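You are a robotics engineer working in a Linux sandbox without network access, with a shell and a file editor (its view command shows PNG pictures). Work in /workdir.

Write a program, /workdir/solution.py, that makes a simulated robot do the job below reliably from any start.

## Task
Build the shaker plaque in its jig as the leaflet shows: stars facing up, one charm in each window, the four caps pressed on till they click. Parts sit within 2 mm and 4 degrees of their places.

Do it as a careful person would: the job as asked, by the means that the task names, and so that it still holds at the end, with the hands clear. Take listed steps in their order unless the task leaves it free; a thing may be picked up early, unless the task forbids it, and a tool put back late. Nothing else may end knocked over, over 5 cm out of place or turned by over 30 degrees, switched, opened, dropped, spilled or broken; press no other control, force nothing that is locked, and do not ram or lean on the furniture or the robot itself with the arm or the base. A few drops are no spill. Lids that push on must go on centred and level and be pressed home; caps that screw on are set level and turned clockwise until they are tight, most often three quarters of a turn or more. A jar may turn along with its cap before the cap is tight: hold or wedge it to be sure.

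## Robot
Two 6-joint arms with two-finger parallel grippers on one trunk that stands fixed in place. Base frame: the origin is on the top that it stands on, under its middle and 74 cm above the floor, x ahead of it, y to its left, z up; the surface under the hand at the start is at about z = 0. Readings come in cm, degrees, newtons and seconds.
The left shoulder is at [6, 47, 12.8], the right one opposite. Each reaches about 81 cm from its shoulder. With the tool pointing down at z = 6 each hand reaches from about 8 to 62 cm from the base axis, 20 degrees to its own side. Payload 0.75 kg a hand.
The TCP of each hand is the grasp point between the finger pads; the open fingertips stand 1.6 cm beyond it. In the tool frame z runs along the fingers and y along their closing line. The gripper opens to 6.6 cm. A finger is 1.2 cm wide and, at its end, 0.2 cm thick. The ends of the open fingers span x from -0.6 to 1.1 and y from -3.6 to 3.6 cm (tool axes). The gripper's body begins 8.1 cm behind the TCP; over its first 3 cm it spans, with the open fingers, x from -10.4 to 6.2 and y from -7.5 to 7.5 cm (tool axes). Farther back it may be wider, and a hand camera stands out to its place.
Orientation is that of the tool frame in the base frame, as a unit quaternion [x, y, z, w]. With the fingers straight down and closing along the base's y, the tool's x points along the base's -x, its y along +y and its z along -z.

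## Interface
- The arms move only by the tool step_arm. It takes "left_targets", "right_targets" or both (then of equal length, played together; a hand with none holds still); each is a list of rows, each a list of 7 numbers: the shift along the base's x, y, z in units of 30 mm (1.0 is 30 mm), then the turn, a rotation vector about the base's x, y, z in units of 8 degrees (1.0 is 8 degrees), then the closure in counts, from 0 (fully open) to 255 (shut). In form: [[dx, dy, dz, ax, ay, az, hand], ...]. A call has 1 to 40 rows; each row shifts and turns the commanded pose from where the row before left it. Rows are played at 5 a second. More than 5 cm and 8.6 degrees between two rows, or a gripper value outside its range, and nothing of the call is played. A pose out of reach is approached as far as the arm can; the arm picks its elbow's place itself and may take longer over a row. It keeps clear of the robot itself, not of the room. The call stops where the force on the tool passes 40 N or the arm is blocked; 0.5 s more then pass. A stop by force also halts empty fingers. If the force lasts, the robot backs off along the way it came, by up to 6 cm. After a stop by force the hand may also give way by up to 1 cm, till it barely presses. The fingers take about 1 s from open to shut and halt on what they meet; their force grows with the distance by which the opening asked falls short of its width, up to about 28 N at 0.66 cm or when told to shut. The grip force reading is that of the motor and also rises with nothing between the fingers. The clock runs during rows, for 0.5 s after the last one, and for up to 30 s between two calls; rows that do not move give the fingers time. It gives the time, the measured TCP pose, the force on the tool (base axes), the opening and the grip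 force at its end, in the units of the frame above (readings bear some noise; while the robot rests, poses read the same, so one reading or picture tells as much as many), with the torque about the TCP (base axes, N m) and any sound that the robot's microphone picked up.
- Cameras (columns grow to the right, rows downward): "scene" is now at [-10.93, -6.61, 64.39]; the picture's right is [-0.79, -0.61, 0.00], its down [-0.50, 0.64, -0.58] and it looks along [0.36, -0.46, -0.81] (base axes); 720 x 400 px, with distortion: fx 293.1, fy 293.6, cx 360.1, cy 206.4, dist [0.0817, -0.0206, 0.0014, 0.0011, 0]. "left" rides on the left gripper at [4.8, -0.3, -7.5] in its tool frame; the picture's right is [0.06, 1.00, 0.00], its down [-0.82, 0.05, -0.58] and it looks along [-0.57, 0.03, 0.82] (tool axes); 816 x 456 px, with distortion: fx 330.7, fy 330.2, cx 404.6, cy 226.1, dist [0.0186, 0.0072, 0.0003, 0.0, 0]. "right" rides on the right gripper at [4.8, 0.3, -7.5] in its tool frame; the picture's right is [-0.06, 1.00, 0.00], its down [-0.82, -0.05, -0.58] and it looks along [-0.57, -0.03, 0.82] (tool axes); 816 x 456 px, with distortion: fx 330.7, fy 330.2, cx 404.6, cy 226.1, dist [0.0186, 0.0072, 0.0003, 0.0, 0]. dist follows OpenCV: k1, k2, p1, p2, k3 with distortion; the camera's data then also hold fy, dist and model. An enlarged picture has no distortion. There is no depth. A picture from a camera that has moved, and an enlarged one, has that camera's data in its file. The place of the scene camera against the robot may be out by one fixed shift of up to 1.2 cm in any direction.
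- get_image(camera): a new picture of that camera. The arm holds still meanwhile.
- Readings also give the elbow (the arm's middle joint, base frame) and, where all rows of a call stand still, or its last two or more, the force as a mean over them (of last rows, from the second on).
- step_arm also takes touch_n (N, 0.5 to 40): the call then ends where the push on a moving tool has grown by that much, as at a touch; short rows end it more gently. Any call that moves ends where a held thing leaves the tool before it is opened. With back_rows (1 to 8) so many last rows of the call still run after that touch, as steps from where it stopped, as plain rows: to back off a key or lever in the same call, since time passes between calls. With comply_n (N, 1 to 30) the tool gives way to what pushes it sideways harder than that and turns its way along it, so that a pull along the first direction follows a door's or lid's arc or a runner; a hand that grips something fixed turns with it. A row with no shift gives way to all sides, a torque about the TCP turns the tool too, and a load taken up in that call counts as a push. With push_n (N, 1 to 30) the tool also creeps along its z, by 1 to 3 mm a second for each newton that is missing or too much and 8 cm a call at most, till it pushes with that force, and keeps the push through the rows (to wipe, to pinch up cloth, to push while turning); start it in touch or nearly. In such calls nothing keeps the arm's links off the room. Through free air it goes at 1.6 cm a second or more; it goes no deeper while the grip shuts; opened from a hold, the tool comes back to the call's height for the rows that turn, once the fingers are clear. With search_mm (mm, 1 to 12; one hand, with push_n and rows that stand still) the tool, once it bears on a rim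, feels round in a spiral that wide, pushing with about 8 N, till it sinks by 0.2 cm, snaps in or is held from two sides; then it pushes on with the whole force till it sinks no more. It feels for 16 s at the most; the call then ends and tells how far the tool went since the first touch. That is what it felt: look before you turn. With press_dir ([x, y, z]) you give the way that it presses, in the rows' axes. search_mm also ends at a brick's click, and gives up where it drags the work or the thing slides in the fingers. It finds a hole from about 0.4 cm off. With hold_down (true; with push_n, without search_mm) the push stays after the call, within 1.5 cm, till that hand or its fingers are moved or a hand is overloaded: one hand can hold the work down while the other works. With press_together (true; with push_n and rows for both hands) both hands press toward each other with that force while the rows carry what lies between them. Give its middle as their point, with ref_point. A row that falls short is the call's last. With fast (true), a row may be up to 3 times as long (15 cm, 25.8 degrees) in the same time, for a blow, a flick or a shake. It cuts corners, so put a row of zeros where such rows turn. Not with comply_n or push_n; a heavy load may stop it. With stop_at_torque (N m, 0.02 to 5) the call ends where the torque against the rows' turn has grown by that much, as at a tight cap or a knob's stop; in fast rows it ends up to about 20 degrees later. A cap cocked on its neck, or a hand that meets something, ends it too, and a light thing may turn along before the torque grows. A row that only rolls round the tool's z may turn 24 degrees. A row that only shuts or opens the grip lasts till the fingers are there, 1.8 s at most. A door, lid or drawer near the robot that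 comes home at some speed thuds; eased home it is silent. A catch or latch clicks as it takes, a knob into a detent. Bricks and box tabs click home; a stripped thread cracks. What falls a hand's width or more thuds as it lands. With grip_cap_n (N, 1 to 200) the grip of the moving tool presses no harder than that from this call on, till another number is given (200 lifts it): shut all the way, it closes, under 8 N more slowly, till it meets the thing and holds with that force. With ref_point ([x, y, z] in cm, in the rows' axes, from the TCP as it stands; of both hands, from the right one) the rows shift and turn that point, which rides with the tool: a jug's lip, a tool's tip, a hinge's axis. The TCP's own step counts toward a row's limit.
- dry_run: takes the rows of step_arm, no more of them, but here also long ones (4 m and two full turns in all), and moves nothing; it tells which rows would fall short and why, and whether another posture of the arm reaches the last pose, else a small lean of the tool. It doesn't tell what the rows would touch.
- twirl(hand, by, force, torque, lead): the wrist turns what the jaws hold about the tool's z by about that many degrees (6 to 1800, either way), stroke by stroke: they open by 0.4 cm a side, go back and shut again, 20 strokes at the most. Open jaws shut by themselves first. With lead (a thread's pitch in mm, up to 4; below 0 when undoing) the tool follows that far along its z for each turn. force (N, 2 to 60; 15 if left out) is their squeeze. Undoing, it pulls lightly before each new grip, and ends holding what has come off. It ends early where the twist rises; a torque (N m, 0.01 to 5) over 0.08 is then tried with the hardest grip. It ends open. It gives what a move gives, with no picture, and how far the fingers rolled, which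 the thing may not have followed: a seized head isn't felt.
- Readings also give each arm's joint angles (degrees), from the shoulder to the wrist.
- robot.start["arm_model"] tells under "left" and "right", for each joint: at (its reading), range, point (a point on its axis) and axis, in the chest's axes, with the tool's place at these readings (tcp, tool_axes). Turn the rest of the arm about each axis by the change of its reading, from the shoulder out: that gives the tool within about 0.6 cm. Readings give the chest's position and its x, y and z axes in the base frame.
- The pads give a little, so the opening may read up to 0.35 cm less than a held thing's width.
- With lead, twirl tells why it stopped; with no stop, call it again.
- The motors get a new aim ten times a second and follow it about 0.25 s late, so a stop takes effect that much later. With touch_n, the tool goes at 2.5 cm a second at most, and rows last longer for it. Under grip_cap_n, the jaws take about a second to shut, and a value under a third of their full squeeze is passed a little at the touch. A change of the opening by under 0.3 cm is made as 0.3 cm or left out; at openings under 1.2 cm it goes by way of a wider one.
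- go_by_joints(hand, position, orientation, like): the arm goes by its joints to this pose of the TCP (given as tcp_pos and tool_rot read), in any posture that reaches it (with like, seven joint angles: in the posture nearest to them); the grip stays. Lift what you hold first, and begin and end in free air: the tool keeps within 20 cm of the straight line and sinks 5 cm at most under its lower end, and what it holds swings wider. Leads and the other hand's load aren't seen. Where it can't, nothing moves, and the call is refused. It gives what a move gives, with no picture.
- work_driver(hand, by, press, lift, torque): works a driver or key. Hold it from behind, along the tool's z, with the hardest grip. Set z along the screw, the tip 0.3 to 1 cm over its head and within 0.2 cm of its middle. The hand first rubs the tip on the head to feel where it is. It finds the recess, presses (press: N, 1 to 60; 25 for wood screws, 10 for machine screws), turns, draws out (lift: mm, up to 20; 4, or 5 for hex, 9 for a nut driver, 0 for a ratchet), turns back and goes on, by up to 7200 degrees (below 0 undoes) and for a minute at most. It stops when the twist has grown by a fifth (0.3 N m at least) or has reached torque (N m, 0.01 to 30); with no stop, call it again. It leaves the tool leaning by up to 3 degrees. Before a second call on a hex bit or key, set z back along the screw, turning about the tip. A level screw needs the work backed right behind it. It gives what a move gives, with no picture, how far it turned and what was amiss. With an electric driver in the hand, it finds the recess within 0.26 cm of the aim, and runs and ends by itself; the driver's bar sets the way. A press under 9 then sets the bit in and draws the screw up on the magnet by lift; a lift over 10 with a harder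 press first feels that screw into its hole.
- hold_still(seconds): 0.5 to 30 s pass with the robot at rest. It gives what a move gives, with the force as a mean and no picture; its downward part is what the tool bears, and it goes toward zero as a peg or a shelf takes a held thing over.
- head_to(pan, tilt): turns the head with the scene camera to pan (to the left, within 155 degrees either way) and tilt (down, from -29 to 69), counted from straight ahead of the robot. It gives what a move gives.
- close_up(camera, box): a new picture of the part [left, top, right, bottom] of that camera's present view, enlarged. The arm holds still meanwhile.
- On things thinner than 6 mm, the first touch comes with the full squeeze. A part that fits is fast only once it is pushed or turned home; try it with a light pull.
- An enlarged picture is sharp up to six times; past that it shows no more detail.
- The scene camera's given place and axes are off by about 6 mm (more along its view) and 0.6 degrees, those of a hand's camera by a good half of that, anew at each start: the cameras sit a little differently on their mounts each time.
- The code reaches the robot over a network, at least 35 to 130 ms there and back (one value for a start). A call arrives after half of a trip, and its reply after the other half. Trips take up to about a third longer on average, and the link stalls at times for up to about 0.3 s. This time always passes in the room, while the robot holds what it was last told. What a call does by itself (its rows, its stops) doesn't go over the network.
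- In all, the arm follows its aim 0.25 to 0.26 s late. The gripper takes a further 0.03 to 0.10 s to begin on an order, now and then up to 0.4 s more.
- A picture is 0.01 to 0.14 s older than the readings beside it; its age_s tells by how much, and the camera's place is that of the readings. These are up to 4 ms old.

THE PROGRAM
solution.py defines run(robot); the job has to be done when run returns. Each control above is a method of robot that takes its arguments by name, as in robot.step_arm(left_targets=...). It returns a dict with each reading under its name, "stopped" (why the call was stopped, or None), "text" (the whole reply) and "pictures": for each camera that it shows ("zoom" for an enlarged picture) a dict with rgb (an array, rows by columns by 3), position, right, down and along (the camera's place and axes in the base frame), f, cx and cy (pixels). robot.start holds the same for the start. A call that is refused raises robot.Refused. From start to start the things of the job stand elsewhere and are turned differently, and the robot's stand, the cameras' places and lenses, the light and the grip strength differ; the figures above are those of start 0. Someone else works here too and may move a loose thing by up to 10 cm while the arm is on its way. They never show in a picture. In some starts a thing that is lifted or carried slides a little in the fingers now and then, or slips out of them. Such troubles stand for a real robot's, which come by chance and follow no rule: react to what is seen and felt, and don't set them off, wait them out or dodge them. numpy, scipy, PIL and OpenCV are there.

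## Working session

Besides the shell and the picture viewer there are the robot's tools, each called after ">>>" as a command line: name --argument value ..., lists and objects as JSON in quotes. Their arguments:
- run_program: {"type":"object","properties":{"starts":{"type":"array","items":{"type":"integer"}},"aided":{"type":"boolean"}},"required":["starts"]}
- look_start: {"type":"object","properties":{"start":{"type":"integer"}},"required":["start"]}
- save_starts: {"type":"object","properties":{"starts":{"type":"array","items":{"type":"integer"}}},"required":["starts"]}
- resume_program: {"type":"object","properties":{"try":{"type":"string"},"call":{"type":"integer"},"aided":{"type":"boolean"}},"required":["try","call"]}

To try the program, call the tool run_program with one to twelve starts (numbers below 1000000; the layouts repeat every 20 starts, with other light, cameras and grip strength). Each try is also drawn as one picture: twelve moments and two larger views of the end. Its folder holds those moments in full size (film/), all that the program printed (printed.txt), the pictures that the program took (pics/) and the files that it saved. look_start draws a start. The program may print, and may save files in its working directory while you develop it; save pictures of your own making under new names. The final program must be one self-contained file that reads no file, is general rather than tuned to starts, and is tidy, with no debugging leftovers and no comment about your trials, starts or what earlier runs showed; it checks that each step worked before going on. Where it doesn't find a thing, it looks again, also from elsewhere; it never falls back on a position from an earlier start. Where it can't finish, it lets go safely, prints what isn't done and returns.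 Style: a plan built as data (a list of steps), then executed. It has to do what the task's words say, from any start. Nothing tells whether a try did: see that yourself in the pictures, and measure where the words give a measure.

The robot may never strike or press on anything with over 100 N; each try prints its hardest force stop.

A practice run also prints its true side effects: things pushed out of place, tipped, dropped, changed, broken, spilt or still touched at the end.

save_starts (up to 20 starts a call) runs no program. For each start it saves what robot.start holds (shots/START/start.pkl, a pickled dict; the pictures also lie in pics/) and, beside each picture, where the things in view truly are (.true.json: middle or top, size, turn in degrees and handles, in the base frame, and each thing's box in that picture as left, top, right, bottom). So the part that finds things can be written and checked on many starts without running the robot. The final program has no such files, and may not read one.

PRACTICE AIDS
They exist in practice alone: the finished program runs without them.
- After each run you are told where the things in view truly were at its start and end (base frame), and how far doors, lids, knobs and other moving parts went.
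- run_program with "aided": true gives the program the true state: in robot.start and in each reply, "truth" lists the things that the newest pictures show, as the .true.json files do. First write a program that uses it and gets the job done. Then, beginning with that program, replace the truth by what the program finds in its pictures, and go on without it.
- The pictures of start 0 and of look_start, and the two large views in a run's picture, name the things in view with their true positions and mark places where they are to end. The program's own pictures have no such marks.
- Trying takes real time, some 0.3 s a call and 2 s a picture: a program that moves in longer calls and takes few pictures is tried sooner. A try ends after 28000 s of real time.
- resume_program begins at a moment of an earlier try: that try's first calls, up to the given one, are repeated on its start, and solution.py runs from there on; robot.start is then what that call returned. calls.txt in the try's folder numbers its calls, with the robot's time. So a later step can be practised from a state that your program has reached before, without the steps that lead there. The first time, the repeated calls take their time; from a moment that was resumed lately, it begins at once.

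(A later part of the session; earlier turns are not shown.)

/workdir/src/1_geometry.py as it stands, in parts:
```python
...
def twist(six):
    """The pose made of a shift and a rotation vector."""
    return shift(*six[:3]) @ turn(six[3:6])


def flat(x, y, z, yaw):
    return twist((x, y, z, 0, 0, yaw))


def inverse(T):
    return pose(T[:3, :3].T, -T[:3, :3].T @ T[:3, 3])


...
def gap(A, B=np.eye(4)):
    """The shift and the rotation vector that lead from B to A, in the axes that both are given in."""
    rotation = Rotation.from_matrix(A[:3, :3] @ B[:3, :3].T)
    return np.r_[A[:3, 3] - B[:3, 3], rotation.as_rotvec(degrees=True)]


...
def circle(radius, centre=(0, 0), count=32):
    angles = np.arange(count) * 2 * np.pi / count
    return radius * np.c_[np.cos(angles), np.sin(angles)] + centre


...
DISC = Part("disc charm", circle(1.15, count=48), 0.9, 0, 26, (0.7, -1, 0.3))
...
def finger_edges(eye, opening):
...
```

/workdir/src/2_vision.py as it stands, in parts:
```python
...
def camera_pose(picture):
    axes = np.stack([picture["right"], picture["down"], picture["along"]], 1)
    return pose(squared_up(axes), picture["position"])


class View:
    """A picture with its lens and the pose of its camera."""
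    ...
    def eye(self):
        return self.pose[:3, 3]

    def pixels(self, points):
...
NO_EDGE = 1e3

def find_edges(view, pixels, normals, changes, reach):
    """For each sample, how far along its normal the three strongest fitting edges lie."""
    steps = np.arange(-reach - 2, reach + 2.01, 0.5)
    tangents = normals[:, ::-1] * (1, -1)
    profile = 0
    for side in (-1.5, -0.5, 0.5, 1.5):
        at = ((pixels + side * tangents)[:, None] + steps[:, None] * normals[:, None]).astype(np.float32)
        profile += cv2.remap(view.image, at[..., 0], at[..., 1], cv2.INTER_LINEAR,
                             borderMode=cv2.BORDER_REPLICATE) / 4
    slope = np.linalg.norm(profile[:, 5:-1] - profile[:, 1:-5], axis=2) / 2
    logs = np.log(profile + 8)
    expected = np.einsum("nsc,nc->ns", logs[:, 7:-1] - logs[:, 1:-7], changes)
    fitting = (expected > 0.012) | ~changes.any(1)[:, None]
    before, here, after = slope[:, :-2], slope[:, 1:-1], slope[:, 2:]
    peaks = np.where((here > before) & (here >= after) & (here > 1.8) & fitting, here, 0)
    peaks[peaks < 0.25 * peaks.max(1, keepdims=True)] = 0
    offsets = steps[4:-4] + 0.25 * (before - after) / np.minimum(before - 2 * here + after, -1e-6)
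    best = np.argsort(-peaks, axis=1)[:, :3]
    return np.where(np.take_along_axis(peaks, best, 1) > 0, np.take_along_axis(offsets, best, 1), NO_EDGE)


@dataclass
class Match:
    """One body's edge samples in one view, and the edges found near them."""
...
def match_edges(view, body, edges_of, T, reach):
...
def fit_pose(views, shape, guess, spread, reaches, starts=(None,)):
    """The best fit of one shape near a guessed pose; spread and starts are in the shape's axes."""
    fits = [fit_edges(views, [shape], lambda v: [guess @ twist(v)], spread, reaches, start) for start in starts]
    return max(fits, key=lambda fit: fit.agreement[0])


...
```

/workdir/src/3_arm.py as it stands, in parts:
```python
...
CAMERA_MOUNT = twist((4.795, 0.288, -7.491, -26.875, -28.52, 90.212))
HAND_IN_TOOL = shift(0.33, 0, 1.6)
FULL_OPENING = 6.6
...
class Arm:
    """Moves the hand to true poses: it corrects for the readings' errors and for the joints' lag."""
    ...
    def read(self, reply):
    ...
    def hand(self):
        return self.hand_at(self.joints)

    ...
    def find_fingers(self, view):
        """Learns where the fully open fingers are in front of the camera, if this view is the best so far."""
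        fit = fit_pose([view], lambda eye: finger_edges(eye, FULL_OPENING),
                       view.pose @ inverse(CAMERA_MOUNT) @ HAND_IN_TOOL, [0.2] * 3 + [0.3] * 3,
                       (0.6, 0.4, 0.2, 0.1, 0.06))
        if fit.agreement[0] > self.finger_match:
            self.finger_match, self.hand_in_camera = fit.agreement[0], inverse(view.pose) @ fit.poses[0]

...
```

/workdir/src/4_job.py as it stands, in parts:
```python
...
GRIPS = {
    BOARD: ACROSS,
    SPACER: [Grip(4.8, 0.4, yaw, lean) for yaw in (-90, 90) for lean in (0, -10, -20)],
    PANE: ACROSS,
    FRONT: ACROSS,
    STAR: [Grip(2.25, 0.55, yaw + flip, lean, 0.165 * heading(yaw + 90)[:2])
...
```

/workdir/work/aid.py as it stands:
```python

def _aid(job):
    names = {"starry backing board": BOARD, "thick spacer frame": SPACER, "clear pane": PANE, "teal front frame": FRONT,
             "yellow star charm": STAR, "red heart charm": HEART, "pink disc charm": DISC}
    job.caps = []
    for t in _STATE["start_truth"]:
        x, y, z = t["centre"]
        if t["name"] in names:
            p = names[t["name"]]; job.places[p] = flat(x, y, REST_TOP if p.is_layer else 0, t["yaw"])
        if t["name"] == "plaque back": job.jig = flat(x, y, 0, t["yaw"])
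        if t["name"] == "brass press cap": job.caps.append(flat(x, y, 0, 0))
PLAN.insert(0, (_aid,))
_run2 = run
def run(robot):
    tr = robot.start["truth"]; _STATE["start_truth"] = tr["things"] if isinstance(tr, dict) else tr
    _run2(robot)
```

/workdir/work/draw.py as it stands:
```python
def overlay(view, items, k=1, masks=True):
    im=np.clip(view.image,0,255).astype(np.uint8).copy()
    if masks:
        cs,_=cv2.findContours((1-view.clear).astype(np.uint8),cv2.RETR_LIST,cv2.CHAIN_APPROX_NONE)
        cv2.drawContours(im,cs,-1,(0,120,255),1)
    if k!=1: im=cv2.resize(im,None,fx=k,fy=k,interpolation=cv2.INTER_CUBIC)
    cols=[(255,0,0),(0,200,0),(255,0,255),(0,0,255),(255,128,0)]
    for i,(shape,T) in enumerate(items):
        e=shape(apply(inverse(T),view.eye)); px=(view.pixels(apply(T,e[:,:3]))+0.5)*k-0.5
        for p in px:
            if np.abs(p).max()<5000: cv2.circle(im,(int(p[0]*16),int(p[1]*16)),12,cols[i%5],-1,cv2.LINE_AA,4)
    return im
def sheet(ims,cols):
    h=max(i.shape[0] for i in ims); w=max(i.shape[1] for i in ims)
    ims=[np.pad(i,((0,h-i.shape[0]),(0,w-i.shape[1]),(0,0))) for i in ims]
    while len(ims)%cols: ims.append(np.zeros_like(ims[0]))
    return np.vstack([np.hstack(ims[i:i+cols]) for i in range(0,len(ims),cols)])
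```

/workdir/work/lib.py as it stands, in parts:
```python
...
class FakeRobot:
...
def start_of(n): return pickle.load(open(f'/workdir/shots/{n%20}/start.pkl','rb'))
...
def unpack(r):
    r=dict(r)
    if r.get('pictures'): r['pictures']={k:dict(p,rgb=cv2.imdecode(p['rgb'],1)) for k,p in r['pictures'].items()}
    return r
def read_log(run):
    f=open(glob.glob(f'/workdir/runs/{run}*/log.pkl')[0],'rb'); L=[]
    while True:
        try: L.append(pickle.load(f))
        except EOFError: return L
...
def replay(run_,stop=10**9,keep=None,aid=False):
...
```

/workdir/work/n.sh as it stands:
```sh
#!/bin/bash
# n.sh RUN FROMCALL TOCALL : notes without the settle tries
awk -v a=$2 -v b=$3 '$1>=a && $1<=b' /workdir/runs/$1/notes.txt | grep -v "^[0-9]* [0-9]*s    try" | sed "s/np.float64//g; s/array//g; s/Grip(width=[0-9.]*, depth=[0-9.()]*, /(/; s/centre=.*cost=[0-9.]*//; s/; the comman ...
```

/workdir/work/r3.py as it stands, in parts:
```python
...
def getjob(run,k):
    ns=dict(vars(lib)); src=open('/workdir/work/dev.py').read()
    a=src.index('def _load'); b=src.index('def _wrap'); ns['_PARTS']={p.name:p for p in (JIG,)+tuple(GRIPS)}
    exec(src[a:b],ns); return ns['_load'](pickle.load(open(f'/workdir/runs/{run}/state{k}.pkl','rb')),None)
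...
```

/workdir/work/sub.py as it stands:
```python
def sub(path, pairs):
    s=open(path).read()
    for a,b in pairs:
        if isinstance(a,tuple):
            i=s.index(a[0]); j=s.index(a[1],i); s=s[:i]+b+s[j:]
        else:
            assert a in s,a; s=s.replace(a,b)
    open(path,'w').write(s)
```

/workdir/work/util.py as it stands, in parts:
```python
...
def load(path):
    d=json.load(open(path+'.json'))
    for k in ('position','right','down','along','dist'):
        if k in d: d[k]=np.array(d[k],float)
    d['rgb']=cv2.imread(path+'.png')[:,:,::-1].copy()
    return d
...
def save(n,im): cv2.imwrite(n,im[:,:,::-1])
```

View /workdir/work/a.png

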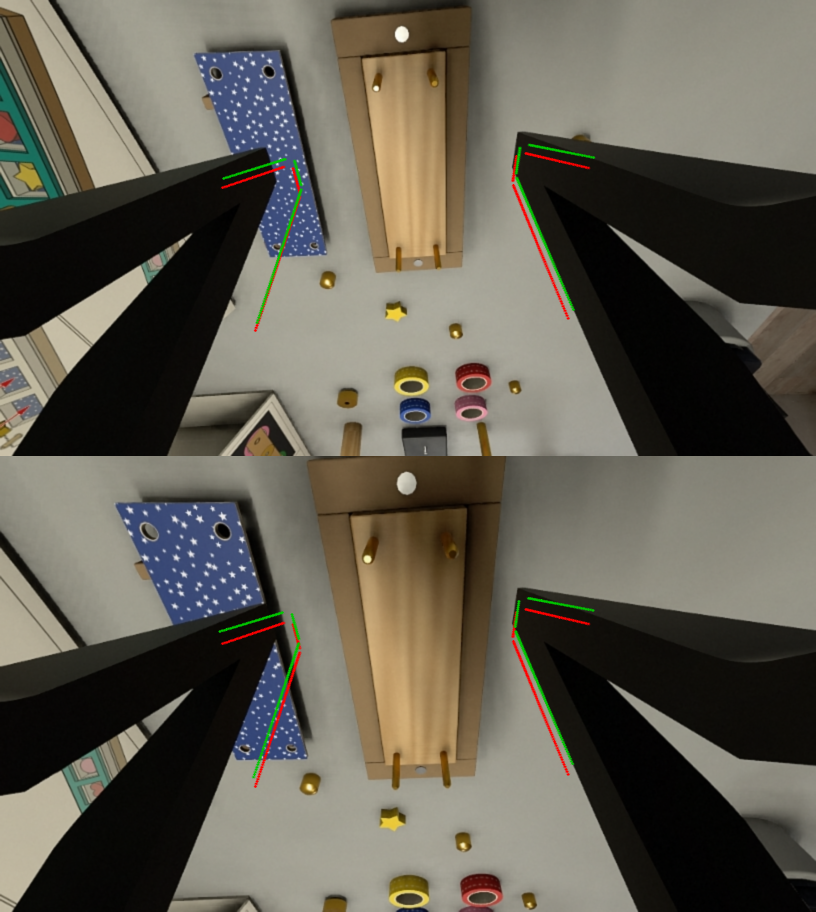

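```bash
cd /workdir/work && cat > f2.py <<'E'
from lib import *
import lib,glob,os
def rep(name,st):
    arm=Arm(FakeRobot(st),'right')
    pic=st['pictures']['right']
    m=inverse(arm.tool)@camera_pose(pic)
    view=View(pic,np.eye(4))
    G=inverse(CAMERA_MOUNT)@HAND_IN_TOOL
    sh=lambda eye: finger_edges(eye,FULL_OPENING)
    fit=fit_pose([view],sh,G,[0.5]*3+[0.3]*3,(1.2,0.9,0.6,0.4,0.2,0.1,0.06))
    print(name,gap(inverse(CAMERA_MOUNT)@m),round(pic['f'],1),round(pic['cx'],1),round(pic['cy'],1),'|',fit.agreement,fit.values)
for n in range(20): rep(n,start_of(n))
for r in sorted(glob.glob('/workdir/runs/01[56]*')):
    f=open(r+'/log.pkl','rb'); rep(os.path.basename(r),unpack(pickle.load(f)[2]))
E
python f2.py
```

```text
0 [ 0.06  0.01 -0.02 -0.07  0.12 -0.01] 330.7 404.6 226.1 | [0.99] [-0.01  0.3   0.19 -0.07 -0.04 -0.36]
1 [-0.03  0.09  0.01 -0.14 -0.1  -0.02] 330.7 404.6 226.1 | [1.] [-0.16 -0.01  0.14  0.04 -0.12 -0.06]
2 [ 0.03  0.02 -0.02  0.08  0.03 -0.09] 330.7 404.6 226.1 | [1.] [ 0.09 -0.   -0.39 -0.19 -0.09 -0.1 ]
3 [-0.04 -0.03 -0.05 -0.04  0.01  0.14] 330.7 404.6 226.1 | [0.95] [ 0.2  -0.15  0.49  0.08 -0.03 -0.38]
4 [-0.04  0.01 -0.05 -0.01 -0.03  0.  ] 330.7 404.6 226.1 | [1.] [-0.15 -0.03 -0.17  0.18 -0.21 -0.18]
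5 [-0.04 -0.02 -0.08 -0.06 -0.06 -0.04] 330.7 404.6 226.1 | [1.] [ 0.54  0.38 -0.75 -0.36 -0.13  0.27]
6 [-0.06  0.03 -0.03  0.05 -0.05  0.  ] 330.7 404.6 226.1 | [1.] [-0.1  -0.1   0.28 -0.1  -0.12 -0.1 ]
7 [-0.06  0.03 -0.03 -0.02 -0.05  0.05] 330.7 404.6 226.1 | [1.] [-0.01 -0.37  0.06 -0.05 -0.1  -0.34]
8 [-0.02  0.   -0.07  0.12 -0.04  0.04] 330.7 404.6 226.1 | [0.99] [ 0.   -0.39 -0.07  0.19 -0.04 -0.45]
9 [ 0.05  0.01  0.    0.08 -0.01 -0.03] 330.7 404.6 226.1 | [1.] [-0.05 -0.28 -0.45  0.08 -0.06 -0.21]
10 [ 0.03 -0.01 -0.1   0.03  0.01 -0.07] 330.7 404.6 226.1 | [1.] [ 0.08 -0.16 -0.23 -0.01 -0.11 -0.27]
11 [-0.01  0.07  0.02  0.08 -0.09  0.04] 330.7 404.6 226.1 | [1.] [ 0.18 -0.07 -0.15 -0.01 -0.1  -0.18]
12 [ 0.04 -0.   -0.    0.01  0.    0.03] 330.7 404.6 226.1 | [1.] [ 0.43  0.03  0.1  -0.12 -0.12 -0.01]
13 [ 0.03  0.06  0.   -0.01  0.09  0.01] 330.7 404.6 226.1 | [1.] [ 0.6  -0.34 -0.62  0.15  0.02 -0.5 ]
14 [-0.09 -0.01 -0.06 -0.05 -0.    0.08] 330.7 404.6 226.1 | [0.98] [-0.18  0.1  -0.26 -0.15 -0.02 -0.26]
15 [ 0.04  0.   -0.06  0.04 -0.03 -0.08] 330.7 404.6 226.1 | [1.] [ 0.27 -0.17  0.02  0.05 -0.06  0.07]
16 [-0.03  0.03 -0.02  0.11 -0.01  0.  ] 330.7 404.6 226.1 | [0.97] [-0.06 -0.23  0.31 -0.21 -0.02  0.03]
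17 [ 0.07 -0.02 -0.05 -0.1   0.01  0.03] 330.7 404.6 226.1 | [0.99] [-0.06  0.28  0.21 -0.34 -0.06  0.07]
18 [ 0.04  0.02 -0.05  0.   -0.    0.04] 330.7 404.6 226.1 | [0.99] [-0.27  0.1   0.28  0.08 -0.05 -0.33]
19 [-0.07  0.05 -0.01  0.08 -0.06 -0.08] 330.7 404.6 226.1 | [0.97] [-0.32  0.02  0.37 -0.14 -0.14  0.07]
015_start101 [ 0.    0.06 -0.02  0.06 -0.09  0.01] 330.7 404.6 226.1 | [1.] [-0.05 -0.15 -0.07 -0.17 -0.07  0.07]
015_start102 [ 0.07 -0.01 -0.05  0.03  0.07  0.01] 330.7 404.6 226.1 | [0.99] [-0.15  0.15  0.4  -0.06  0.06 -0.08]
015_start117 [ 0.04 -0.02 -0.05  0.01 -0.01 -0.04] 330.7 404.6 226.1 | [0.97] [-0.44 -0.01  0.38  0.02 -0.12 -0.14]
016_start101 [ 0.    0.06 -0.02  0.06 -0.09  0.01] 330.7 404.6 226.1 | [1.] [-0.05 -0.15 -0.07 -0.17 -0.07  0.07]
016_start104 [ 0.08  0.02 -0.04  0.06  0.08  0.02] 330.7 404.6 226.1 | [1.] [ 0.32 -0.04 -0.18 -0.15 -0.16  0.02]
016_start106 [-0.03  0.06 -0.03 -0.01 -0.08 -0.01] 330.7 404.6 226.1 | [1.] [ 0.86 -0.29 -0.66  0.06 -0.05 -0.12]
016_start108 [-0.    0.04  0.01  0.06  0.06 -0.04] 330.7 404.6 226.1 | [1.] [ 0.21 -0.54 -0.21 -0.24 -0.11  0.2 ]
016_start111 [ 0.04  0.06 -0.02  0.03  0.05 -0.04] 330.7 404.6 226.1 | [1.] [ 0.43 -0.17  0.23  0.18  0.03 -0.46]
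016_start117 [ 0.04 -0.02 -0.05  0.01 -0.01 -0.04] 330.7 404.6 226.1 | [0.97] [-0.44 -0.01  0.38  0.02 -0.12 -0.14]
```

```bash
cd /workdir && python - <<'E'
import sys; sys.path.insert(0,'work')
from sub import sub
sub('src/3_arm.py',[(('        fit = fit_pose([view], lambda eye: finger_edges','        if fit.agreement[0] > self.finger_match'),
'''        starts = [None] + [(x, y, z, 0, 0, 0) for x in (-0.6, 0.6) for y in (-0.6, 0.6) for z in (-0.6, 0.6)]
        fit = fit_pose([view], lambda eye: finger_edges(eye, FULL_OPENING),
                       view.pose @ inverse(CAMERA_MOUNT) @ HAND_IN_TOOL, [0.5] * 3 + [0.3] * 3,
                       (1.0, 0.7, 0.4, 0.2, 0.1, 0.06), starts)
''')])
E
grep -n "=====" runs/016_start104/notes.txt runs/016_start108/notes.txt | cut -c1-100; 
```

```text
runs/016_start104/notes.txt:1:0 0s ===== 0 clear_view t 0
runs/016_start104/notes.txt:2:1 2s ===== 1 survey t 2.30
runs/016_start104/notes.txt:11:7 4s ===== 2 calibrate t 3.60
runs/016_start104/notes.txt:20:21 33s ===== 3 lay starry board t 33.20
runs/016_start104/notes.txt:41:57 96s ===== 4 lay spacer frame t 95.60
runs/016_start104/notes.txt:61:95 154s ===== 5 drop_in star charm t 154.00
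runs/016_start104/notes.txt:82:131 210s ===== 6 drop_in heart charm t 210.10
runs/016_start104/notes.txt:103:167 267s ===== 7 drop_in disc charm t 266.70
runs/016_start104/notes.txt:113:184 294s ===== 7 drop_in disc charm t 294.30
runs/016_start104/notes.txt:136:231 364s ===== 7 drop_in disc charm t 364.30
runs/016_start104/notes.txt:145:253 393s ===== 7 drop_in disc charm t 392.70
runs/016_start104/notes.txt:163:285 453s ===== 7 drop_in disc charm t 453.00
runs/016_start108/notes.txt:1:0 0s ===== 0 clear_view t 0
runs/016_start108/notes.txt:2:2 7s ===== 1 survey t 6.80
runs/016_start108/notes.txt:11:8 8s ===== 2 calibrate t 8.00
runs/016_start108/notes.txt:20:22 38s ===== 3 lay starry board t 38.10
runs/016_start108/notes.txt:40:57 97s ===== 4 lay spacer frame t 97.30
runs/016_start108/notes.txt:64:99 170s ===== 5 drop_in star charm t 169.70
runs/016_start108/notes.txt:84:133 222s ===== 6 drop_in heart charm t 221.80
runs/016_start108/notes.txt:112:176 301s ===== 7 drop_in disc charm t 300.70
runs/016_start108/notes.txt:130:211 362s ===== 7 drop_in disc charm t 361.70
runs/016_start108/notes.txt:147:241 411s ===== 7 drop_in disc charm t 410.70
runs/016_start108/notes.txt:161:262 452s ===== 7 drop_in disc charm t 451.90
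runs/016_start108/notes.txt:172:280 480s ===== 7 drop_in disc charm t 480.50
```

```bash
cd /workdir && work/n.sh 016_start104 95 240 170; echo; work/n.sh 016_start108 99 215 170
```

```text
95 154s measure spacer frame 0.16 [0.95] [ 0.1 -0.12 -0.04 0.02 -0.02 0.1 ] [ 28.84 -22.85 2.29] 90.10 0.03
95 154s laid [ 0.07 0.06 -0.04 0.06 0.1 -0.17]
95 154s ===== 5 drop_in star charm t 154.00
96 154s grip (yaw=0, lean=0, ) 7.32
99 158s measure star charm 0.93 [0.96] [-0.04 0.06 0.07 0.03 -0.05 0.9 ] [ 19.8 -19.13 0.07] 56.90 0.06
100 158s grip (yaw=0, lean=0, ) 6.75
103 160s measure star charm 0.92 [0.97] [-0.03 -0.01 -0.03 -0.05 -0.08 0.75] [ 19.79 -19.1 0.05] 56.75 0.09
109 175s at grip [-0.1 -0.19 -0.09 -0.29 -0.08 0.08]
110 177s shut 2.19 32.50 [-0.09 -0.2 -0.16 -0.19 0.24 0.09]
115 182s in hand star charm [0.97] [-0.03 0.06 -0.06 0.03 -0.19 -0.39] 0.08 2.19
117 182s seated [0.92] [-0.04 0. -0.03 0.03 0.07 -0.2 ]
124 200s in hand star charm [0.91] [ 0.01 0.01 -0.02 0.01 -0.15 -0.21] 0.02 2.19
126 204s at window [-0.02 -0.01 0.46 0.07 -0. -0.37] [-1.1 -0.6 1.6]
131 210s measure star charm 0.90 [0.97] [-0.09 0.05 0.06 0.03 -0.09 -1.67] [ 28.73 -19.1 2.36] 54.33 0.09
131 210s placed [-0.04 -0.23 0.06 -0.01 0.14 0.25] (([ 27.9, -19.3, 2.8]), {'tilt': 0})
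131 210s ===== 6 drop_in heart charm t 210.10
132 210s grip (yaw=180, lean=0, ) 3.48
135 213s measure heart charm 0.96 [0.97] [ 0.08 -0.03 0.06 0.04 0. 0.18] [30.63 -9.05 0.06] -119.82 0.04
136 213s grip (yaw=180, lean=0, ) 3.17
139 215s measure heart charm 0.95 [0.95] [ 0.06 -0.02 -0.01 0.06 0.01 0.17] [30.64 -9.03 0.05] -119.83 0.07
146 235s at grip [-0. 0.02 0.05 0.25 0.15 -0.11]
147 237s shut 1.94 33.40 [-0.03 -0.03 -0.03 0.19 0.25 -0.11]
152 243s in hand heart charm [0.87] [-0.01 -0.01 0.01 0.2 -0.25 0.01] 0.02 1.94
154 243s seated [0.99] [ 0.17 -0.04 -0.06 0.01 0.04 -0.28]
160 257s in hand heart charm [0.92] [ 0. 0.01 0.01 -0.24 0.11 -0.14] 0.02 1.94
162 261s at window [ 0.03 0.01 0.36 -0.42 0.03 -0.05] [-0.7 -0.2 0.3]
167 267s measure heart charm 0.78 [0.86] [ 0.08 0.04 0.06 0.08 0.04 -2.2 ] [ 28.65 -23.09 2.33] -90.20 0.09
167 267s placed [-0.08 -0.01 0.06 0.02 0.11 -0.2 ] (([ 27.9, -23.3, 2.8]), {'tilt': 0})
167 267s ===== 7 drop_in disc charm t 266.70
168 267s grip (yaw=45, lean=0, ) 5.62
171 271s measure disc charm 0.96 [1.] [-0.05 -0.02 0.05 -0.03 -0.02 0.06] [41.99 -2.36 0.05] 0.06 0.03
172 271s grip (yaw=45, lean=0, ) 6.12
175 273s measure disc charm 0.94 [1.] [-0.09 -0.04 0.04 0.04 -0.12 0.12] [42. -2.36 0.09] 0.12 0.13
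179 285s at grip [ 0.04 -0.13 -0.17 -0.54 -0. 0.05]
180 287s shut 0.00 25.30 [ 0. -0.06 -0.31 -0.33 0.08 0.05]
180 287s SETBACK the fingers did not take hold of the disc charm
184 294s ===== 7 drop_in disc charm t 294.30
185 294s grip (yaw=45, lean=0, ) 6.12
187 296s measure disc charm 0.00 [0.] [ 0. 0. -0. -0. 0. 0.] [41.99 -2.36 0.05] 0.00 0.00
194 303s spot disc charm [(0.78, [47.6, 3.6], 0), (0.42, [21.9, 14.8], 0), (0.28, [21.0, 16.1], 0)]
195 303s grip (yaw=45, lean=20, ) 85.57
198 311s measure disc charm 0.94 [1.] [-0.05 -0.03 0.03 0.03 -0.01 -0.07] [47.05 3.64 0.03] -0.07 0.03
199 311s grip (yaw=45, lean=20, ) 85.96
202 313s measure disc charm 0.94 [1.] [-0.11 -0.05 0.06 -0.02 -0.03 -0.04] [47.05 3.62 0.09] -0.04 0.04
209 333s at grip [-0.04 -0.12 0.06 -0.09 0.29 -0.13]
210 335s shut 2.16 32.90 [ 0.05 0.02 0.11 0.16 0.03 -0.25]
215 343s in hand disc charm [1.] [ 0.11 0.13 0.01 -0.04 0.04 -0. ] 0.17 2.16
217 343s seated [0.91] [ 0.11 -0.08 -0.03 -0.1 0.05 -0.45]
221 350s in hand disc charm [0.97] [ 0. -0.01 -0. -0. 0.09 0. ] 0.01 2.16
222 353s at window [-0. 0.01 0.49 0.39 0.24 0.25] [-0.8 -0.3 0.5]
227 358s measure disc charm 0.47 [0.6] [-0.06 -0.06 -0.04 0.05 -0.01 -0.11] [ 28.66 -27.1 2.26] -0.11 0.05
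227 358s placed None (([ 27.8, -27.4, 2.8]), {'tilt': 0})
227 358s SETBACK the disc charm is not in its window
231 364s ===== 7 drop_in disc charm t 364.30
232 364s grip (yaw=75, lean=20, ) 80.58
234 370s measure disc charm 0.20 [0.35] [ 0.1 0.08 0.32 0.61 -4.7 -0.08] [21.2 13.25 2.62] -0.10 4.74

99 170s measure spacer frame 0.11 [0.94] [ 0.03 0.06 -0.05 0.01 0.01 0.03] [ 32.84 -24.23 2.26] 90.03 0.02
99 170s laid [ 0.06 -0.02 -0.05 0.05 0.12 0.18]
99 170s ===== 5 drop_in star charm t 169.70
100 170s grip (yaw=0, lean=0, ) 10.21
103 173s measure star charm 0.92 [1.] [-0.07 0.05 0.05 -0.01 -0.05 0.79] [31.35 -5.95 0.05] 48.79 0.06
104 173s grip (yaw=0, lean=0, ) 9.49
107 175s measure star charm 0.91 [0.99] [-0.03 0.05 -0.02 -0.03 -0.06 0.71] [31.36 -5.94 0.03] 48.71 0.07
113 191s at grip [ 0.02 0.04 -0.07 0.16 0.08 0.03]
114 193s shut 2.18 27.70 [-0.04 -0.04 -0.18 -0.14 0.19 0.03]
119 199s in hand star charm [0.99] [-0.04 0.05 -0.05 0.14 -0.18 -0.01] 0.07 2.18
121 199s seated [0.89] [ 0.01 0.02 -0.04 -0.04 0.05 0.18]
127 213s in hand star charm [0.98] [ 0.01 0.02 -0.02 0.24 0.04 0.08] 0.03 2.18
128 216s at window [-0.03 -0.01 0.51 0.46 0.01 0.04] [-1.5 -1.5 0. ]
133 222s measure star charm 0.86 [1.] [-0.09 0.04 0.05 -0.01 -0.08 -1.83] [ 32.72 -20.27 2.32] 54.17 0.08
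133 222s placed [-0.08 -0.05 0.05 -0. 0.08 0.14] (([ 32.8, -19.2, 2.8]), {'tilt': 0})
133 222s ===== 6 drop_in heart charm t 221.80
134 222s grip (yaw=180, lean=0, ) 18.15
137 226s measure heart charm 0.94 [0.97] [ 0.07 -0.02 -0.03 -0. -0.05 2.18] [21.69 -3.42 -0.03] -125.82 0.05
138 226s grip (yaw=180, lean=0, ) 16.01
141 228s measure heart charm 0.94 [0.96] [ 0.04 -0.05 -0.04 0.03 -0.04 2.19] [21.69 -3.42 -0.07] -125.81 0.05
146 240s at grip [-0.15 -0.11 -0.15 -0.14 0.15 -0.04]
147 243s shut 1.94 28.40 [-0.18 -0.16 -0.24 -0.29 0.2 -0.19]
152 250s in hand heart charm [0.91] [-0.02 -0.01 0.02 0.04 -0.11 -0.61] 0.04 1.94
154 250s seated [0.96] [ 0.14 -0. -0.06 0. 0. 0.42]
160 264s in hand heart charm [0.9] [-0. 0.16 -0.02 -0.48 0.21 -0.22] 0.18 1.94
170 291s in hand heart charm [0.91] [-0. 0.01 -0.01 -0.41 0.14 -0.27] 0.02 1.94
171 295s at window [ 0.01 -0.01 0.58 -0.44 0.17 -0.06] [-0.4 -0.9 0.8]
176 301s measure heart charm 0.85 [0.87] [ 0.06 -0.02 0.04 0.09 0.05 -1.58] [ 32.76 -24.35 2.29] -89.58 0.11
176 301s placed [-0.02 0.01 0.04 0.05 0.12 0.14] (([ 33. , -23.3, 2.8]), {'tilt': 0})
176 301s ===== 7 drop_in disc charm t 300.70
177 301s grip (yaw=75, lean=0, ) 2.57
180 305s measure disc charm 0.94 [1.] [-0.01 -0.02 -0.15 -0.01 -0.01 -0.12] [ 16.09 -15.61 -0.15] -0.12 0.01
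181 305s grip (yaw=75, lean=0, ) 2.84
184 307s measure disc charm 0.94 [1.] [-0.03 -0.03 0.01 0.04 -0.04 0.05] [ 16.09 -15.6 -0.14] 0.05 0.06
188 318s at grip [ 0.01 -0.13 0.04 -0.17 -0.1 -0.08]
189 320s shut 2.17 27.20 [-0.06 -0.11 -0.02 -0.21 0.3 0.07]
194 326s in hand disc charm [0.63] [ 0.05 0. -0.24 4.59 -1.47 -0.05] 0.08 2.17
196 326s seated [0.95] [ 0.11 -0.04 -0.02 0. 0. 0.41]
201 338s in hand disc charm [0.76] [ 0.16 0.48 -0.4 23.34 -5.89 -0.68] 0.62 2.17
201 338s SETBACK the disc charm does not hold steady in the fingers
211 362s ===== 7 drop_in disc charm t 361.70
212 362s grip (yaw=60, lean=0, ) 7.17
215 365s measure disc charm 0.95 [1.] [-0.02 -0. -0.11 -0.03 0.02 -0.12] [ 16.58 -24.65 -0.11] -0.12 0.03
```

```bash
cd /workdir/work && cat > r7.py <<'E'
from r3 import *
def view_at(L,arm,i):
    j=i
    while L[j][0]!='step_arm': j-=1
    arm.read(L[j][2]); P=unpack(L[i][2])['pictures']
    return arm.view(P['zoom' if 'zoom' in P else 'right'])
if __name__=='__main__':
    ims=[]
    for run,calls in (('016_start104',(227,)),('016_start108',(194,201)),('016_start101',())):
        L=read_log(run); job=getjob(run,7); arm=job.arm
        for i in calls:
            ims.append(overlay(view_at(L,arm,i),[]))
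    L=read_log('016_start104'); job=getjob('016_start104',7); ims.append(overlay(view_at(L,job.arm,221),[]))
    save('a.png',sheet(ims,2))
E
python r7.py
```

```text
(no output)
```

View /workdir/work/a.png

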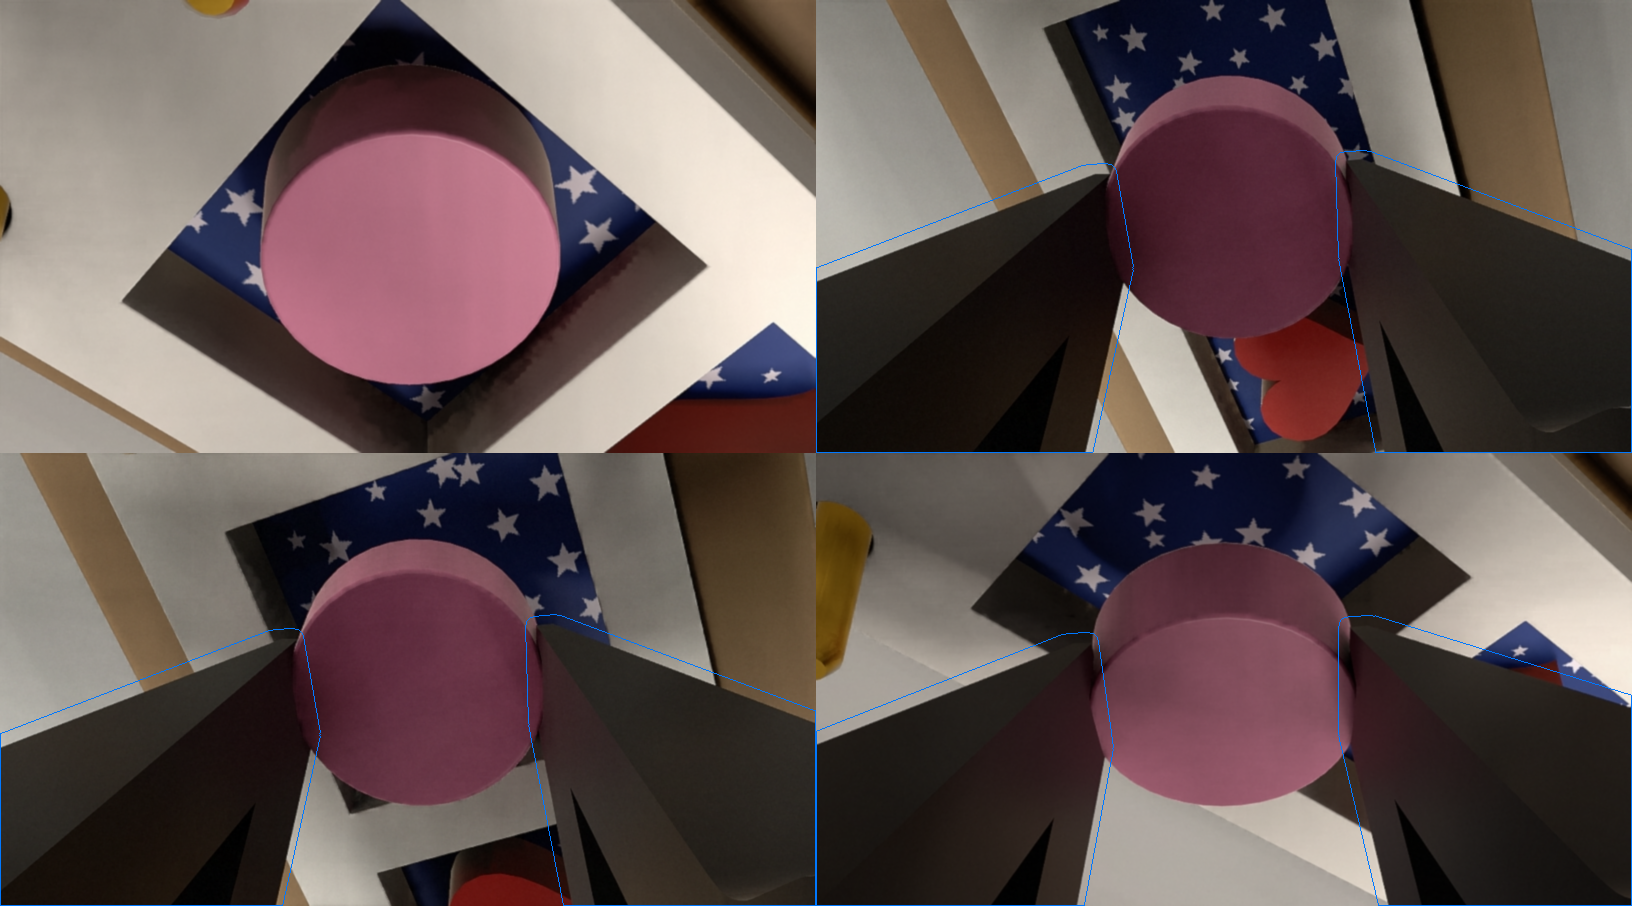

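```bash
cd /workdir/work && cat >> lib.py <<'E'
def marked(view,shape,T,k=1,reach=0.05):
    im=overlay(view,[],k); m=match_edges(view,0,shape,T,reach)
    for p,o in zip(m.pixels,m.offsets):
        good=np.abs(o).min()<max(1,0.025*m.scale); p=(p+0.5)*k-0.5
        cv2.circle(im,(int(p[0]*16),int(p[1]*16)),28,(0,255,0) if good else (255,0,0),-1,cv2.LINE_AA,4)
    return im
E
cat > r8.py <<'E'
from r7 import *
ims=[]
run='016_start104'; L=read_log(run); job=getjob(run,7); arm=job.arm
v=view_at(L,arm,227)
G=flat(28.66,-27.1,2.26,0)
for dz in (0,):
    f=fit_pose([v],DISC.edges,G,(0.3,0.3,0.16,0.3,0.3,4),(0.3,0.15,0.08,0.04)); print(f.agreement,f.values)
    ims.append(marked(v,DISC.edges,f.poses[0]))
run='016_start108'; L=read_log(run); job=getjob(run,7); arm=job.arm
v=view_at(L,arm,201)
g=[g for g in GRIPS[DISC] if g.yaw==75 and g.lean==0][0]
held=inverse(g.hand)
best=None
for pitch in range(-40,41,8):
    f=fit_pose([v],DISC.edges,v.hand@twist((0,0,0,0,pitch,0))@held,(0.3,0.3,0.16,3,3,4),(0.5,0.3,0.15,0.08,0.04)); print(pitch,f.agreement,gap(inverse(v.hand)@f.poses[0],held))
    if best is None or f.agreement[0]>best.agreement[0]: best=f
ims.append(marked(v,DISC.edges,best.poses[0]))
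save('a.png',sheet(ims,2))
E
python r8.py
```

```text
[0.62] [ 0.    0.01 -0.01  0.06 -0.01 -0.02]
-40 [0.47] [ -0.4    0.08  -0.18  -0.86 -40.28  -0.13]
-32 [0.7] [ -0.24   0.05  -0.15  -0.4  -31.07   0.16]
-24 [0.48] [ -0.37  -0.05  -0.1    0.09 -23.72   0.54]
-16 [0.46] [ -0.08   0.04  -0.04   0.59 -16.11   0.24]
-8 [0.72] [-0.06 -0.01  0.08  0.6  -4.16  0.03]
0 [0.69] [-0.   -0.01  0.02  1.11 -0.39  0.03]
8 [0.51] [ 0.18  0.02 -0.16  0.53  4.99 -0.67]
16 [0.4] [ 0.06  0.02 -0.08 -0.02 15.82 -0.03]
24 [0.59] [-0.08 -0.05  0.05 -0.11 23.17  0.08]
32 [0.42] [ 0.08  0.02 -0.07 -0.89 31.63  0.19]
40 [0.34] [ 0.21  0.09 -0.05 -0.44 38.98 -0.06]
```

View /workdir/work/a.png

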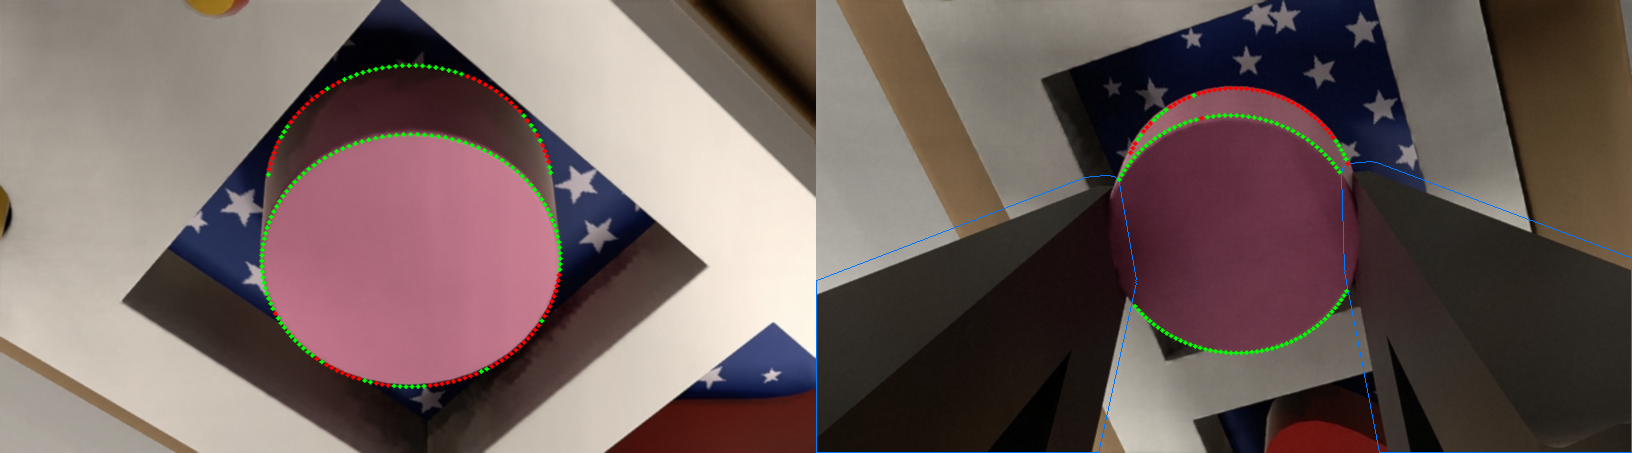

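```bash
cd /workdir/work && cat >> r8.py <<'E'
m=match_edges(v,0,DISC.edges,best.poses[0],0.15)
foot=m.points[:,2]<0.1
print(m.scale); print(m.offsets[foot][::4].T)
for p,n in list(zip(m.pixels[foot],m.normals[foot]))[::8]:
    print(p,n,[v.image[int(p[1]+s*n[1]),int(p[0]+s*n[0])].round() .tolist() for s in (-6,-3,0,3,6)])
E
python r8.py | tail -12
```

```text
40 [0.34] [ 0.21  0.09 -0.05 -0.44 38.98 -0.06]
107.01087126281519
[[  11.14   -1.59 1000.   1000.   1000.   1000.    -16.28 1000.   1000.   1000.    -13.73  -11.86   12.07   -2.97]
 [  15.55 1000.   1000.   1000.   1000.   1000.   1000.   1000.   1000.   1000.   1000.   1000.   1000.      5.96]
 [1000.   1000.   1000.   1000.   1000.   1000.   1000.   1000.   1000.   1000.   1000.   1000.   1000.     10.17]]
[531.38 163.32] [-0.93  0.36] [[10.0, 13.0, 38.0], [61.0, 48.0, 61.0], [121.0, 89.0, 91.0], [118.0, 87.0, 88.0], [111.0, 81.0, 83.0]]
[510.02 128.38] [-0.72  0.7 ] [[7.0, 12.0, 36.0], [23.0, 14.0, 32.0], [115.0, 79.0, 85.0], [114.0, 76.0, 81.0], [119.0, 79.0, 85.0]]
[476.7  102.25] [-0.51  0.86] [[9.0, 11.0, 35.0], [14.0, 9.0, 29.0], [128.0, 85.0, 93.0], [125.0, 81.0, 89.0], [128.0, 82.0, 90.0]]
[435.71  89.  ] [-0.14  0.99] [[7.0, 10.0, 33.0], [18.0, 8.0, 28.0], [122.0, 83.0, 95.0], [128.0, 79.0, 89.0], [129.0, 81.0, 91.0]]
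[392.74  90.38] [0.25 0.97] [[8.0, 10.0, 32.0], [16.0, 8.0, 28.0], [133.0, 89.0, 99.0], [133.0, 84.0, 94.0], [133.0, 84.0, 93.0]]
[353.8  106.53] [0.51 0.86] [[9.0, 11.0, 30.0], [20.0, 8.0, 24.0], [149.0, 100.0, 109.0], [151.0, 97.0, 108.0], [151.0, 96.0, 107.0]]
[324.31 134.83] [0.81 0.58] [[6.0, 8.0, 20.0], [36.0, 22.0, 29.0], [153.0, 112.0, 116.0], [153.0, 107.0, 113.0], [158.0, 108.0, 116.0]]
```

```bash
cd /workdir && python - <<'E'
import sys; sys.path.insert(0,'work')
from sub import sub
sub('src/2_vision.py',[(('def find_edges(','@dataclass\nclass Match'),'''def find_edges(view, pixels, normals, changes, reach):
    """For each sample, how far along its normal the three strongest fitting edges lie."""
    steps = np.arange(-reach - 4, reach + 4.01, 0.5)
    tangents = normals[:, ::-1] * (1, -1)
    profile = 0
    for side in (-1.5, -0.5, 0.5, 1.5):
        at = ((pixels + side * tangents)[:, None] + steps[:, None] * normals[:, None]).astype(np.float32)
        profile += cv2.remap(view.image, at[..., 0], at[..., 1], cv2.INTER_LINEAR,
                             borderMode=cv2.BORDER_REPLICATE) / 4
    slope = np.linalg.norm(profile[:, 9:-5] - profile[:, 5:-9], axis=2) / 2
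    tint = np.einsum("nsc,nc->ns", np.log(profile + 8), changes)
    expected = np.maximum(tint[:, 11:-5] - tint[:, 5:-11], WIDE[0]*(tint[:, 16:] - tint[:, :-16] - WIDE[1]))
    fitting = (expected > 0.012) | ~changes.any(1)[:, None]
    before, here, after = slope[:, :-2], slope[:, 1:-1], slope[:, 2:]
    peaks = np.where((here > before) & (here >= after) & (here > 1.8) & fitting, here, 0)
    peaks[peaks < 0.25 * peaks.max(1, keepdims=True)] = 0
    offsets = steps[8:-8] + 0.25 * (before - after) / np.minimum(before - 2 * here + after, -1e-6)
    best = np.argsort(-peaks, axis=1)[:, :3]
    return np.where(np.take_along_axis(peaks, best, 1) > 0, np.take_along_axis(offsets, best, 1), NO_EDGE)


WIDE = [1, 0.05]
''')])
E
cd work && cat > rp.py <<'E'
from lib import *
import lib,io,contextlib
name,w,stop=sys.argv[1],float(sys.argv[2]),int(sys.argv[3])
WIDE[0]=w
replay(name,stop)
E
(time python rp.py 016_start108 0 202 > o0.txt) 2>&1 | grep real & python rp.py 016_start108 1 202 > o1.txt; wait; paste <(grep -E "measure|in hand|seated|posts|calib" o0.txt | sed 's/  */ /g'| cut -c1-90) <(grep -E "measure|in hand|seated|posts|calib" o1.txt | sed 's/  */ /g; s/^[^[]*//' | cut -c1-60) | head -60
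```

```text
real	0m10.990s
10 calib [0.94 0.97] [0.28 0.6 0.18 0.32 1.5 0.21] [-0.01 -0.02 -0.04] 0.99	[0.96 0.97] [0.28 0.6 0.19 0.31 1.49 0.21] [-0.01 -0.02 -0.0
12 calib [0.99 0.96] [ 0.03 0.04 0.12 -0.22 0.04 -0.01] [-0. 0. -0.06] 0.99	[0.99 0.96] [ 0.03 0.04 0.11 -0.2 0.05 -0.01] [-0. 0. -0.06]
14 calib [0.88 0.67] [-0.06 0.42 -0.02 -1.85 0.69 0.84] [0.02 0.01 0.14] 0.99	[0.88 0.66] [-0.06 0.42 -0.02 -1.85 0.71 0.84] [0.02 0.01 0.
16 calib [0.94 0.96] [ 0.28 0.39 -0.02 -0.72 0.67 0.04] [-0.01 -0.02 -0.01] 0.99	[0.94 0.96] [ 0.29 0.38 -0.02 -0.72 0.67 0.04] [-0.01 -0.02 
18 calib [1. 0.95] [ 0.11 0.08 0.04 -0.11 0.67 -0.08] [ 0. -0.02 -0. ] 0.99	[1. 0.96] [ 0.11 0.09 0.04 -0.11 0.66 -0.08] [ 0. -0.02 -0. 
20 calib [0.99 0.96] [-0.04 -0.03 -0.03 -0.43 0.3 -0.16] [-0. -0.01 -0.01] 1.00	[0.99 0.96] [-0.04 -0.02 -0.03 -0.42 0.3 -0.15] [-0. -0.01 -
22 calib [0.83 0.78] [ 0.1 -0.24 -0.13 0.83 -0.48 0.13] [-0.03 -0.01 -0.04] 1.00	[0.97 0.95] [ 0.06 0.02 -0.02 0.11 0.07 -0.09] [-0. 0.01 0.0
26 posts [0.91 0.95] [-0. -0.03 0.03 0.08 0.14 -0.06 0.01 -0.01 -0. ]	[0.96 0.94] [ 0. -0.03 0.02 0.18 0.12 -0. 0.01 -0.01 -0. ]
29 measure starry board 0.88 [0.91] [-0. -0.12 -0.03 -0.01 0.02 -0.08] [ 43.74 -24.3 1.37]	[0.91] [ 0.02 -0.12 -0. -0.02 0. -0.01] [ 43.74 -24.28 1.4 ]
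43 in hand starry board [0.96] [-0.01 0.01 -0. 0.1 0.04 0.02] 0.01 4.90	[0.96] [-0.01 -0. 0. 0.09 -0.09 -0. ] 0.01 4.90
47 in hand starry board [0.96] [-0. 0.01 -0. 0.01 0. 0.01] 0.01 4.90	[0.96] [-0. 0.01 -0. 0.01 0. 0.01] 0.01 4.90
52 in hand starry board [0.9] [-0. 0. 0.01 -0.09 0.07 0.03] 0.01 4.90	[0.89] [-0. 0. 0.01 -0.09 0.08 0.03] 0.01 4.90
57 measure starry board 0.88 [0.84] [-0.04 0.03 -0.05 -0. 0. -0.27] [ 32.8 -24.18 1.98] 89	[0.84] [-0.04 0.03 -0.05 -0.01 0.02 -0.22] [ 32.79 -24.19 1.
61 posts [0.93 0.86] [-0.05 -0.01 0.02 0.14 -0.18 -0. -0.03 0.02 -0.16]	[0.99 0.86] [-0.03 0.03 0.01 0.1 -0.07 -0.01 -0.01 0.01 -0.1
64 measure spacer frame 0.31 [1.] [-0.01 -0.06 0.01 0.03 0.33 -0.02] [ 25.67 -44.73 1.41] 	[1.] [ 0.13 -0.15 -0.03 0.02 0.02 0. ] [ 25.76 -44.75 1.37] 
78 in hand spacer frame [0.95] [ 0.04 0.01 -0. -0.59 -0.16 0.07] 0.05 4.69	[0.95] [ 0.03 0.01 0.01 -0.17 -0.17 0.05] 0.04 4.69
89 in hand spacer frame [0.97] [-0.01 -0. -0. -0.01 0.07 -0.02] 0.01 4.69	[0.98] [-0.01 -0. -0. 0. 0.09 -0.02] 0.01 4.69
94 in hand spacer frame [0.95] [-0. 0. 0. 0.01 -0.16 0.01] 0.01 4.69	[0.94] [-0. 0. 0. 0. -0.18 0.01] 0.00 4.69
99 measure spacer frame 0.11 [0.94] [ 0.03 0.06 -0.05 0. 0.23 -0. ] [ 32.81 -24.19 2.27] 9	[0.94] [ 0.03 0.06 -0.05 0.01 0.02 0.03] [ 32.84 -24.24 2.26
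103 measure star charm 0.91 [1.] [-0.11 0.06 0.08 -0.01 -0.05 0.69] [31.38 -5.92 0.08] 48.	[1.] [-0.06 0.05 0.05 -0.02 -0.06 0.79] [31.36 -5.95 0.05] 4
107 measure star charm 0.91 [0.99] [-0.08 0.03 -0.02 -0.03 -0.07 0.63] [31.36 -5.9 0.06] 4	[1.] [-0.03 0.05 -0.02 -0.02 -0.06 0.7 ] [31.36 -5.94 0.03] 
119 in hand star charm [0.99] [-0.04 0.05 -0.04 0.13 -0.19 0.02] 0.06 2.18	[0.99] [-0.04 0.05 -0.05 0.13 -0.18 -0.01] 0.07 2.18
121 seated [0.89] [ 0.02 0.05 -0.03 -0.04 0.08 0.12]	[0.9] [ 0.01 0.02 -0.04 -0.04 0.06 0.18]
127 in hand star charm [0.99] [ 0.01 0.02 -0.02 0.24 0.05 0.08] 0.03 2.18	[0.99] [ 0.01 0.02 -0.02 0.24 0.04 0.1 ] 0.03 2.18
133 measure star charm 0.86 [1.] [-0.09 0.04 0.05 -0.02 -0.08 -1.87] [ 32.71 -20.24 2.33] 	[1.] [-0.09 0.04 0.04 -0.02 -0.08 -1.83] [ 32.72 -20.27 2.32
137 measure heart charm 0.95 [0.97] [ 0.09 -0.04 0.05 -0.02 -0.05 2.08] [21.73 -3.35 0.05]	[0.97] [ 0.07 -0.02 -0.03 -0. -0.05 2.17] [21.69 -3.42 -0.03
141 measure heart charm 0.93 [0.96] [ 0.01 -0.03 -0.03 0.01 -0.04 2.1 ] [21.7 -3.34 0.02] 	[0.96] [ 0.04 -0.05 -0.04 0.03 -0.04 2.18] [21.69 -3.42 -0.0
	[0.91] [-0.02 -0.01 0.02 0.04 -0.11 -0.61] 0.04 1.94
	[0.96] [ 0.15 -0. -0.06 0.01 0.01 0.43]
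	[0.92] [-0. 0.16 -0.02 -0.48 0.21 -0.24] 0.18 1.94
	[0.91] [-0. 0.01 -0.01 -0.41 0.14 -0.25] 0.02 1.94
	[0.95] [ 0.06 -0.02 0.04 0.1 0.04 -1.61] [ 32.76 -24.35 2.29
	[1.] [-0.01 -0.02 -0.15 -0.01 -0. -0.12] [ 16.09 -15.61 -0.1
	[1.] [-0.03 -0.03 0.01 0.03 -0.04 0.05] [ 16.09 -15.6 -0.14]
	[0.82] [-0.03 -0.12 -0.03 -0.06 -0.11 0. ] 0.13 2.17
	[0.95] [ 0.11 -0.04 -0.02 0. 0.01 0.42]
```

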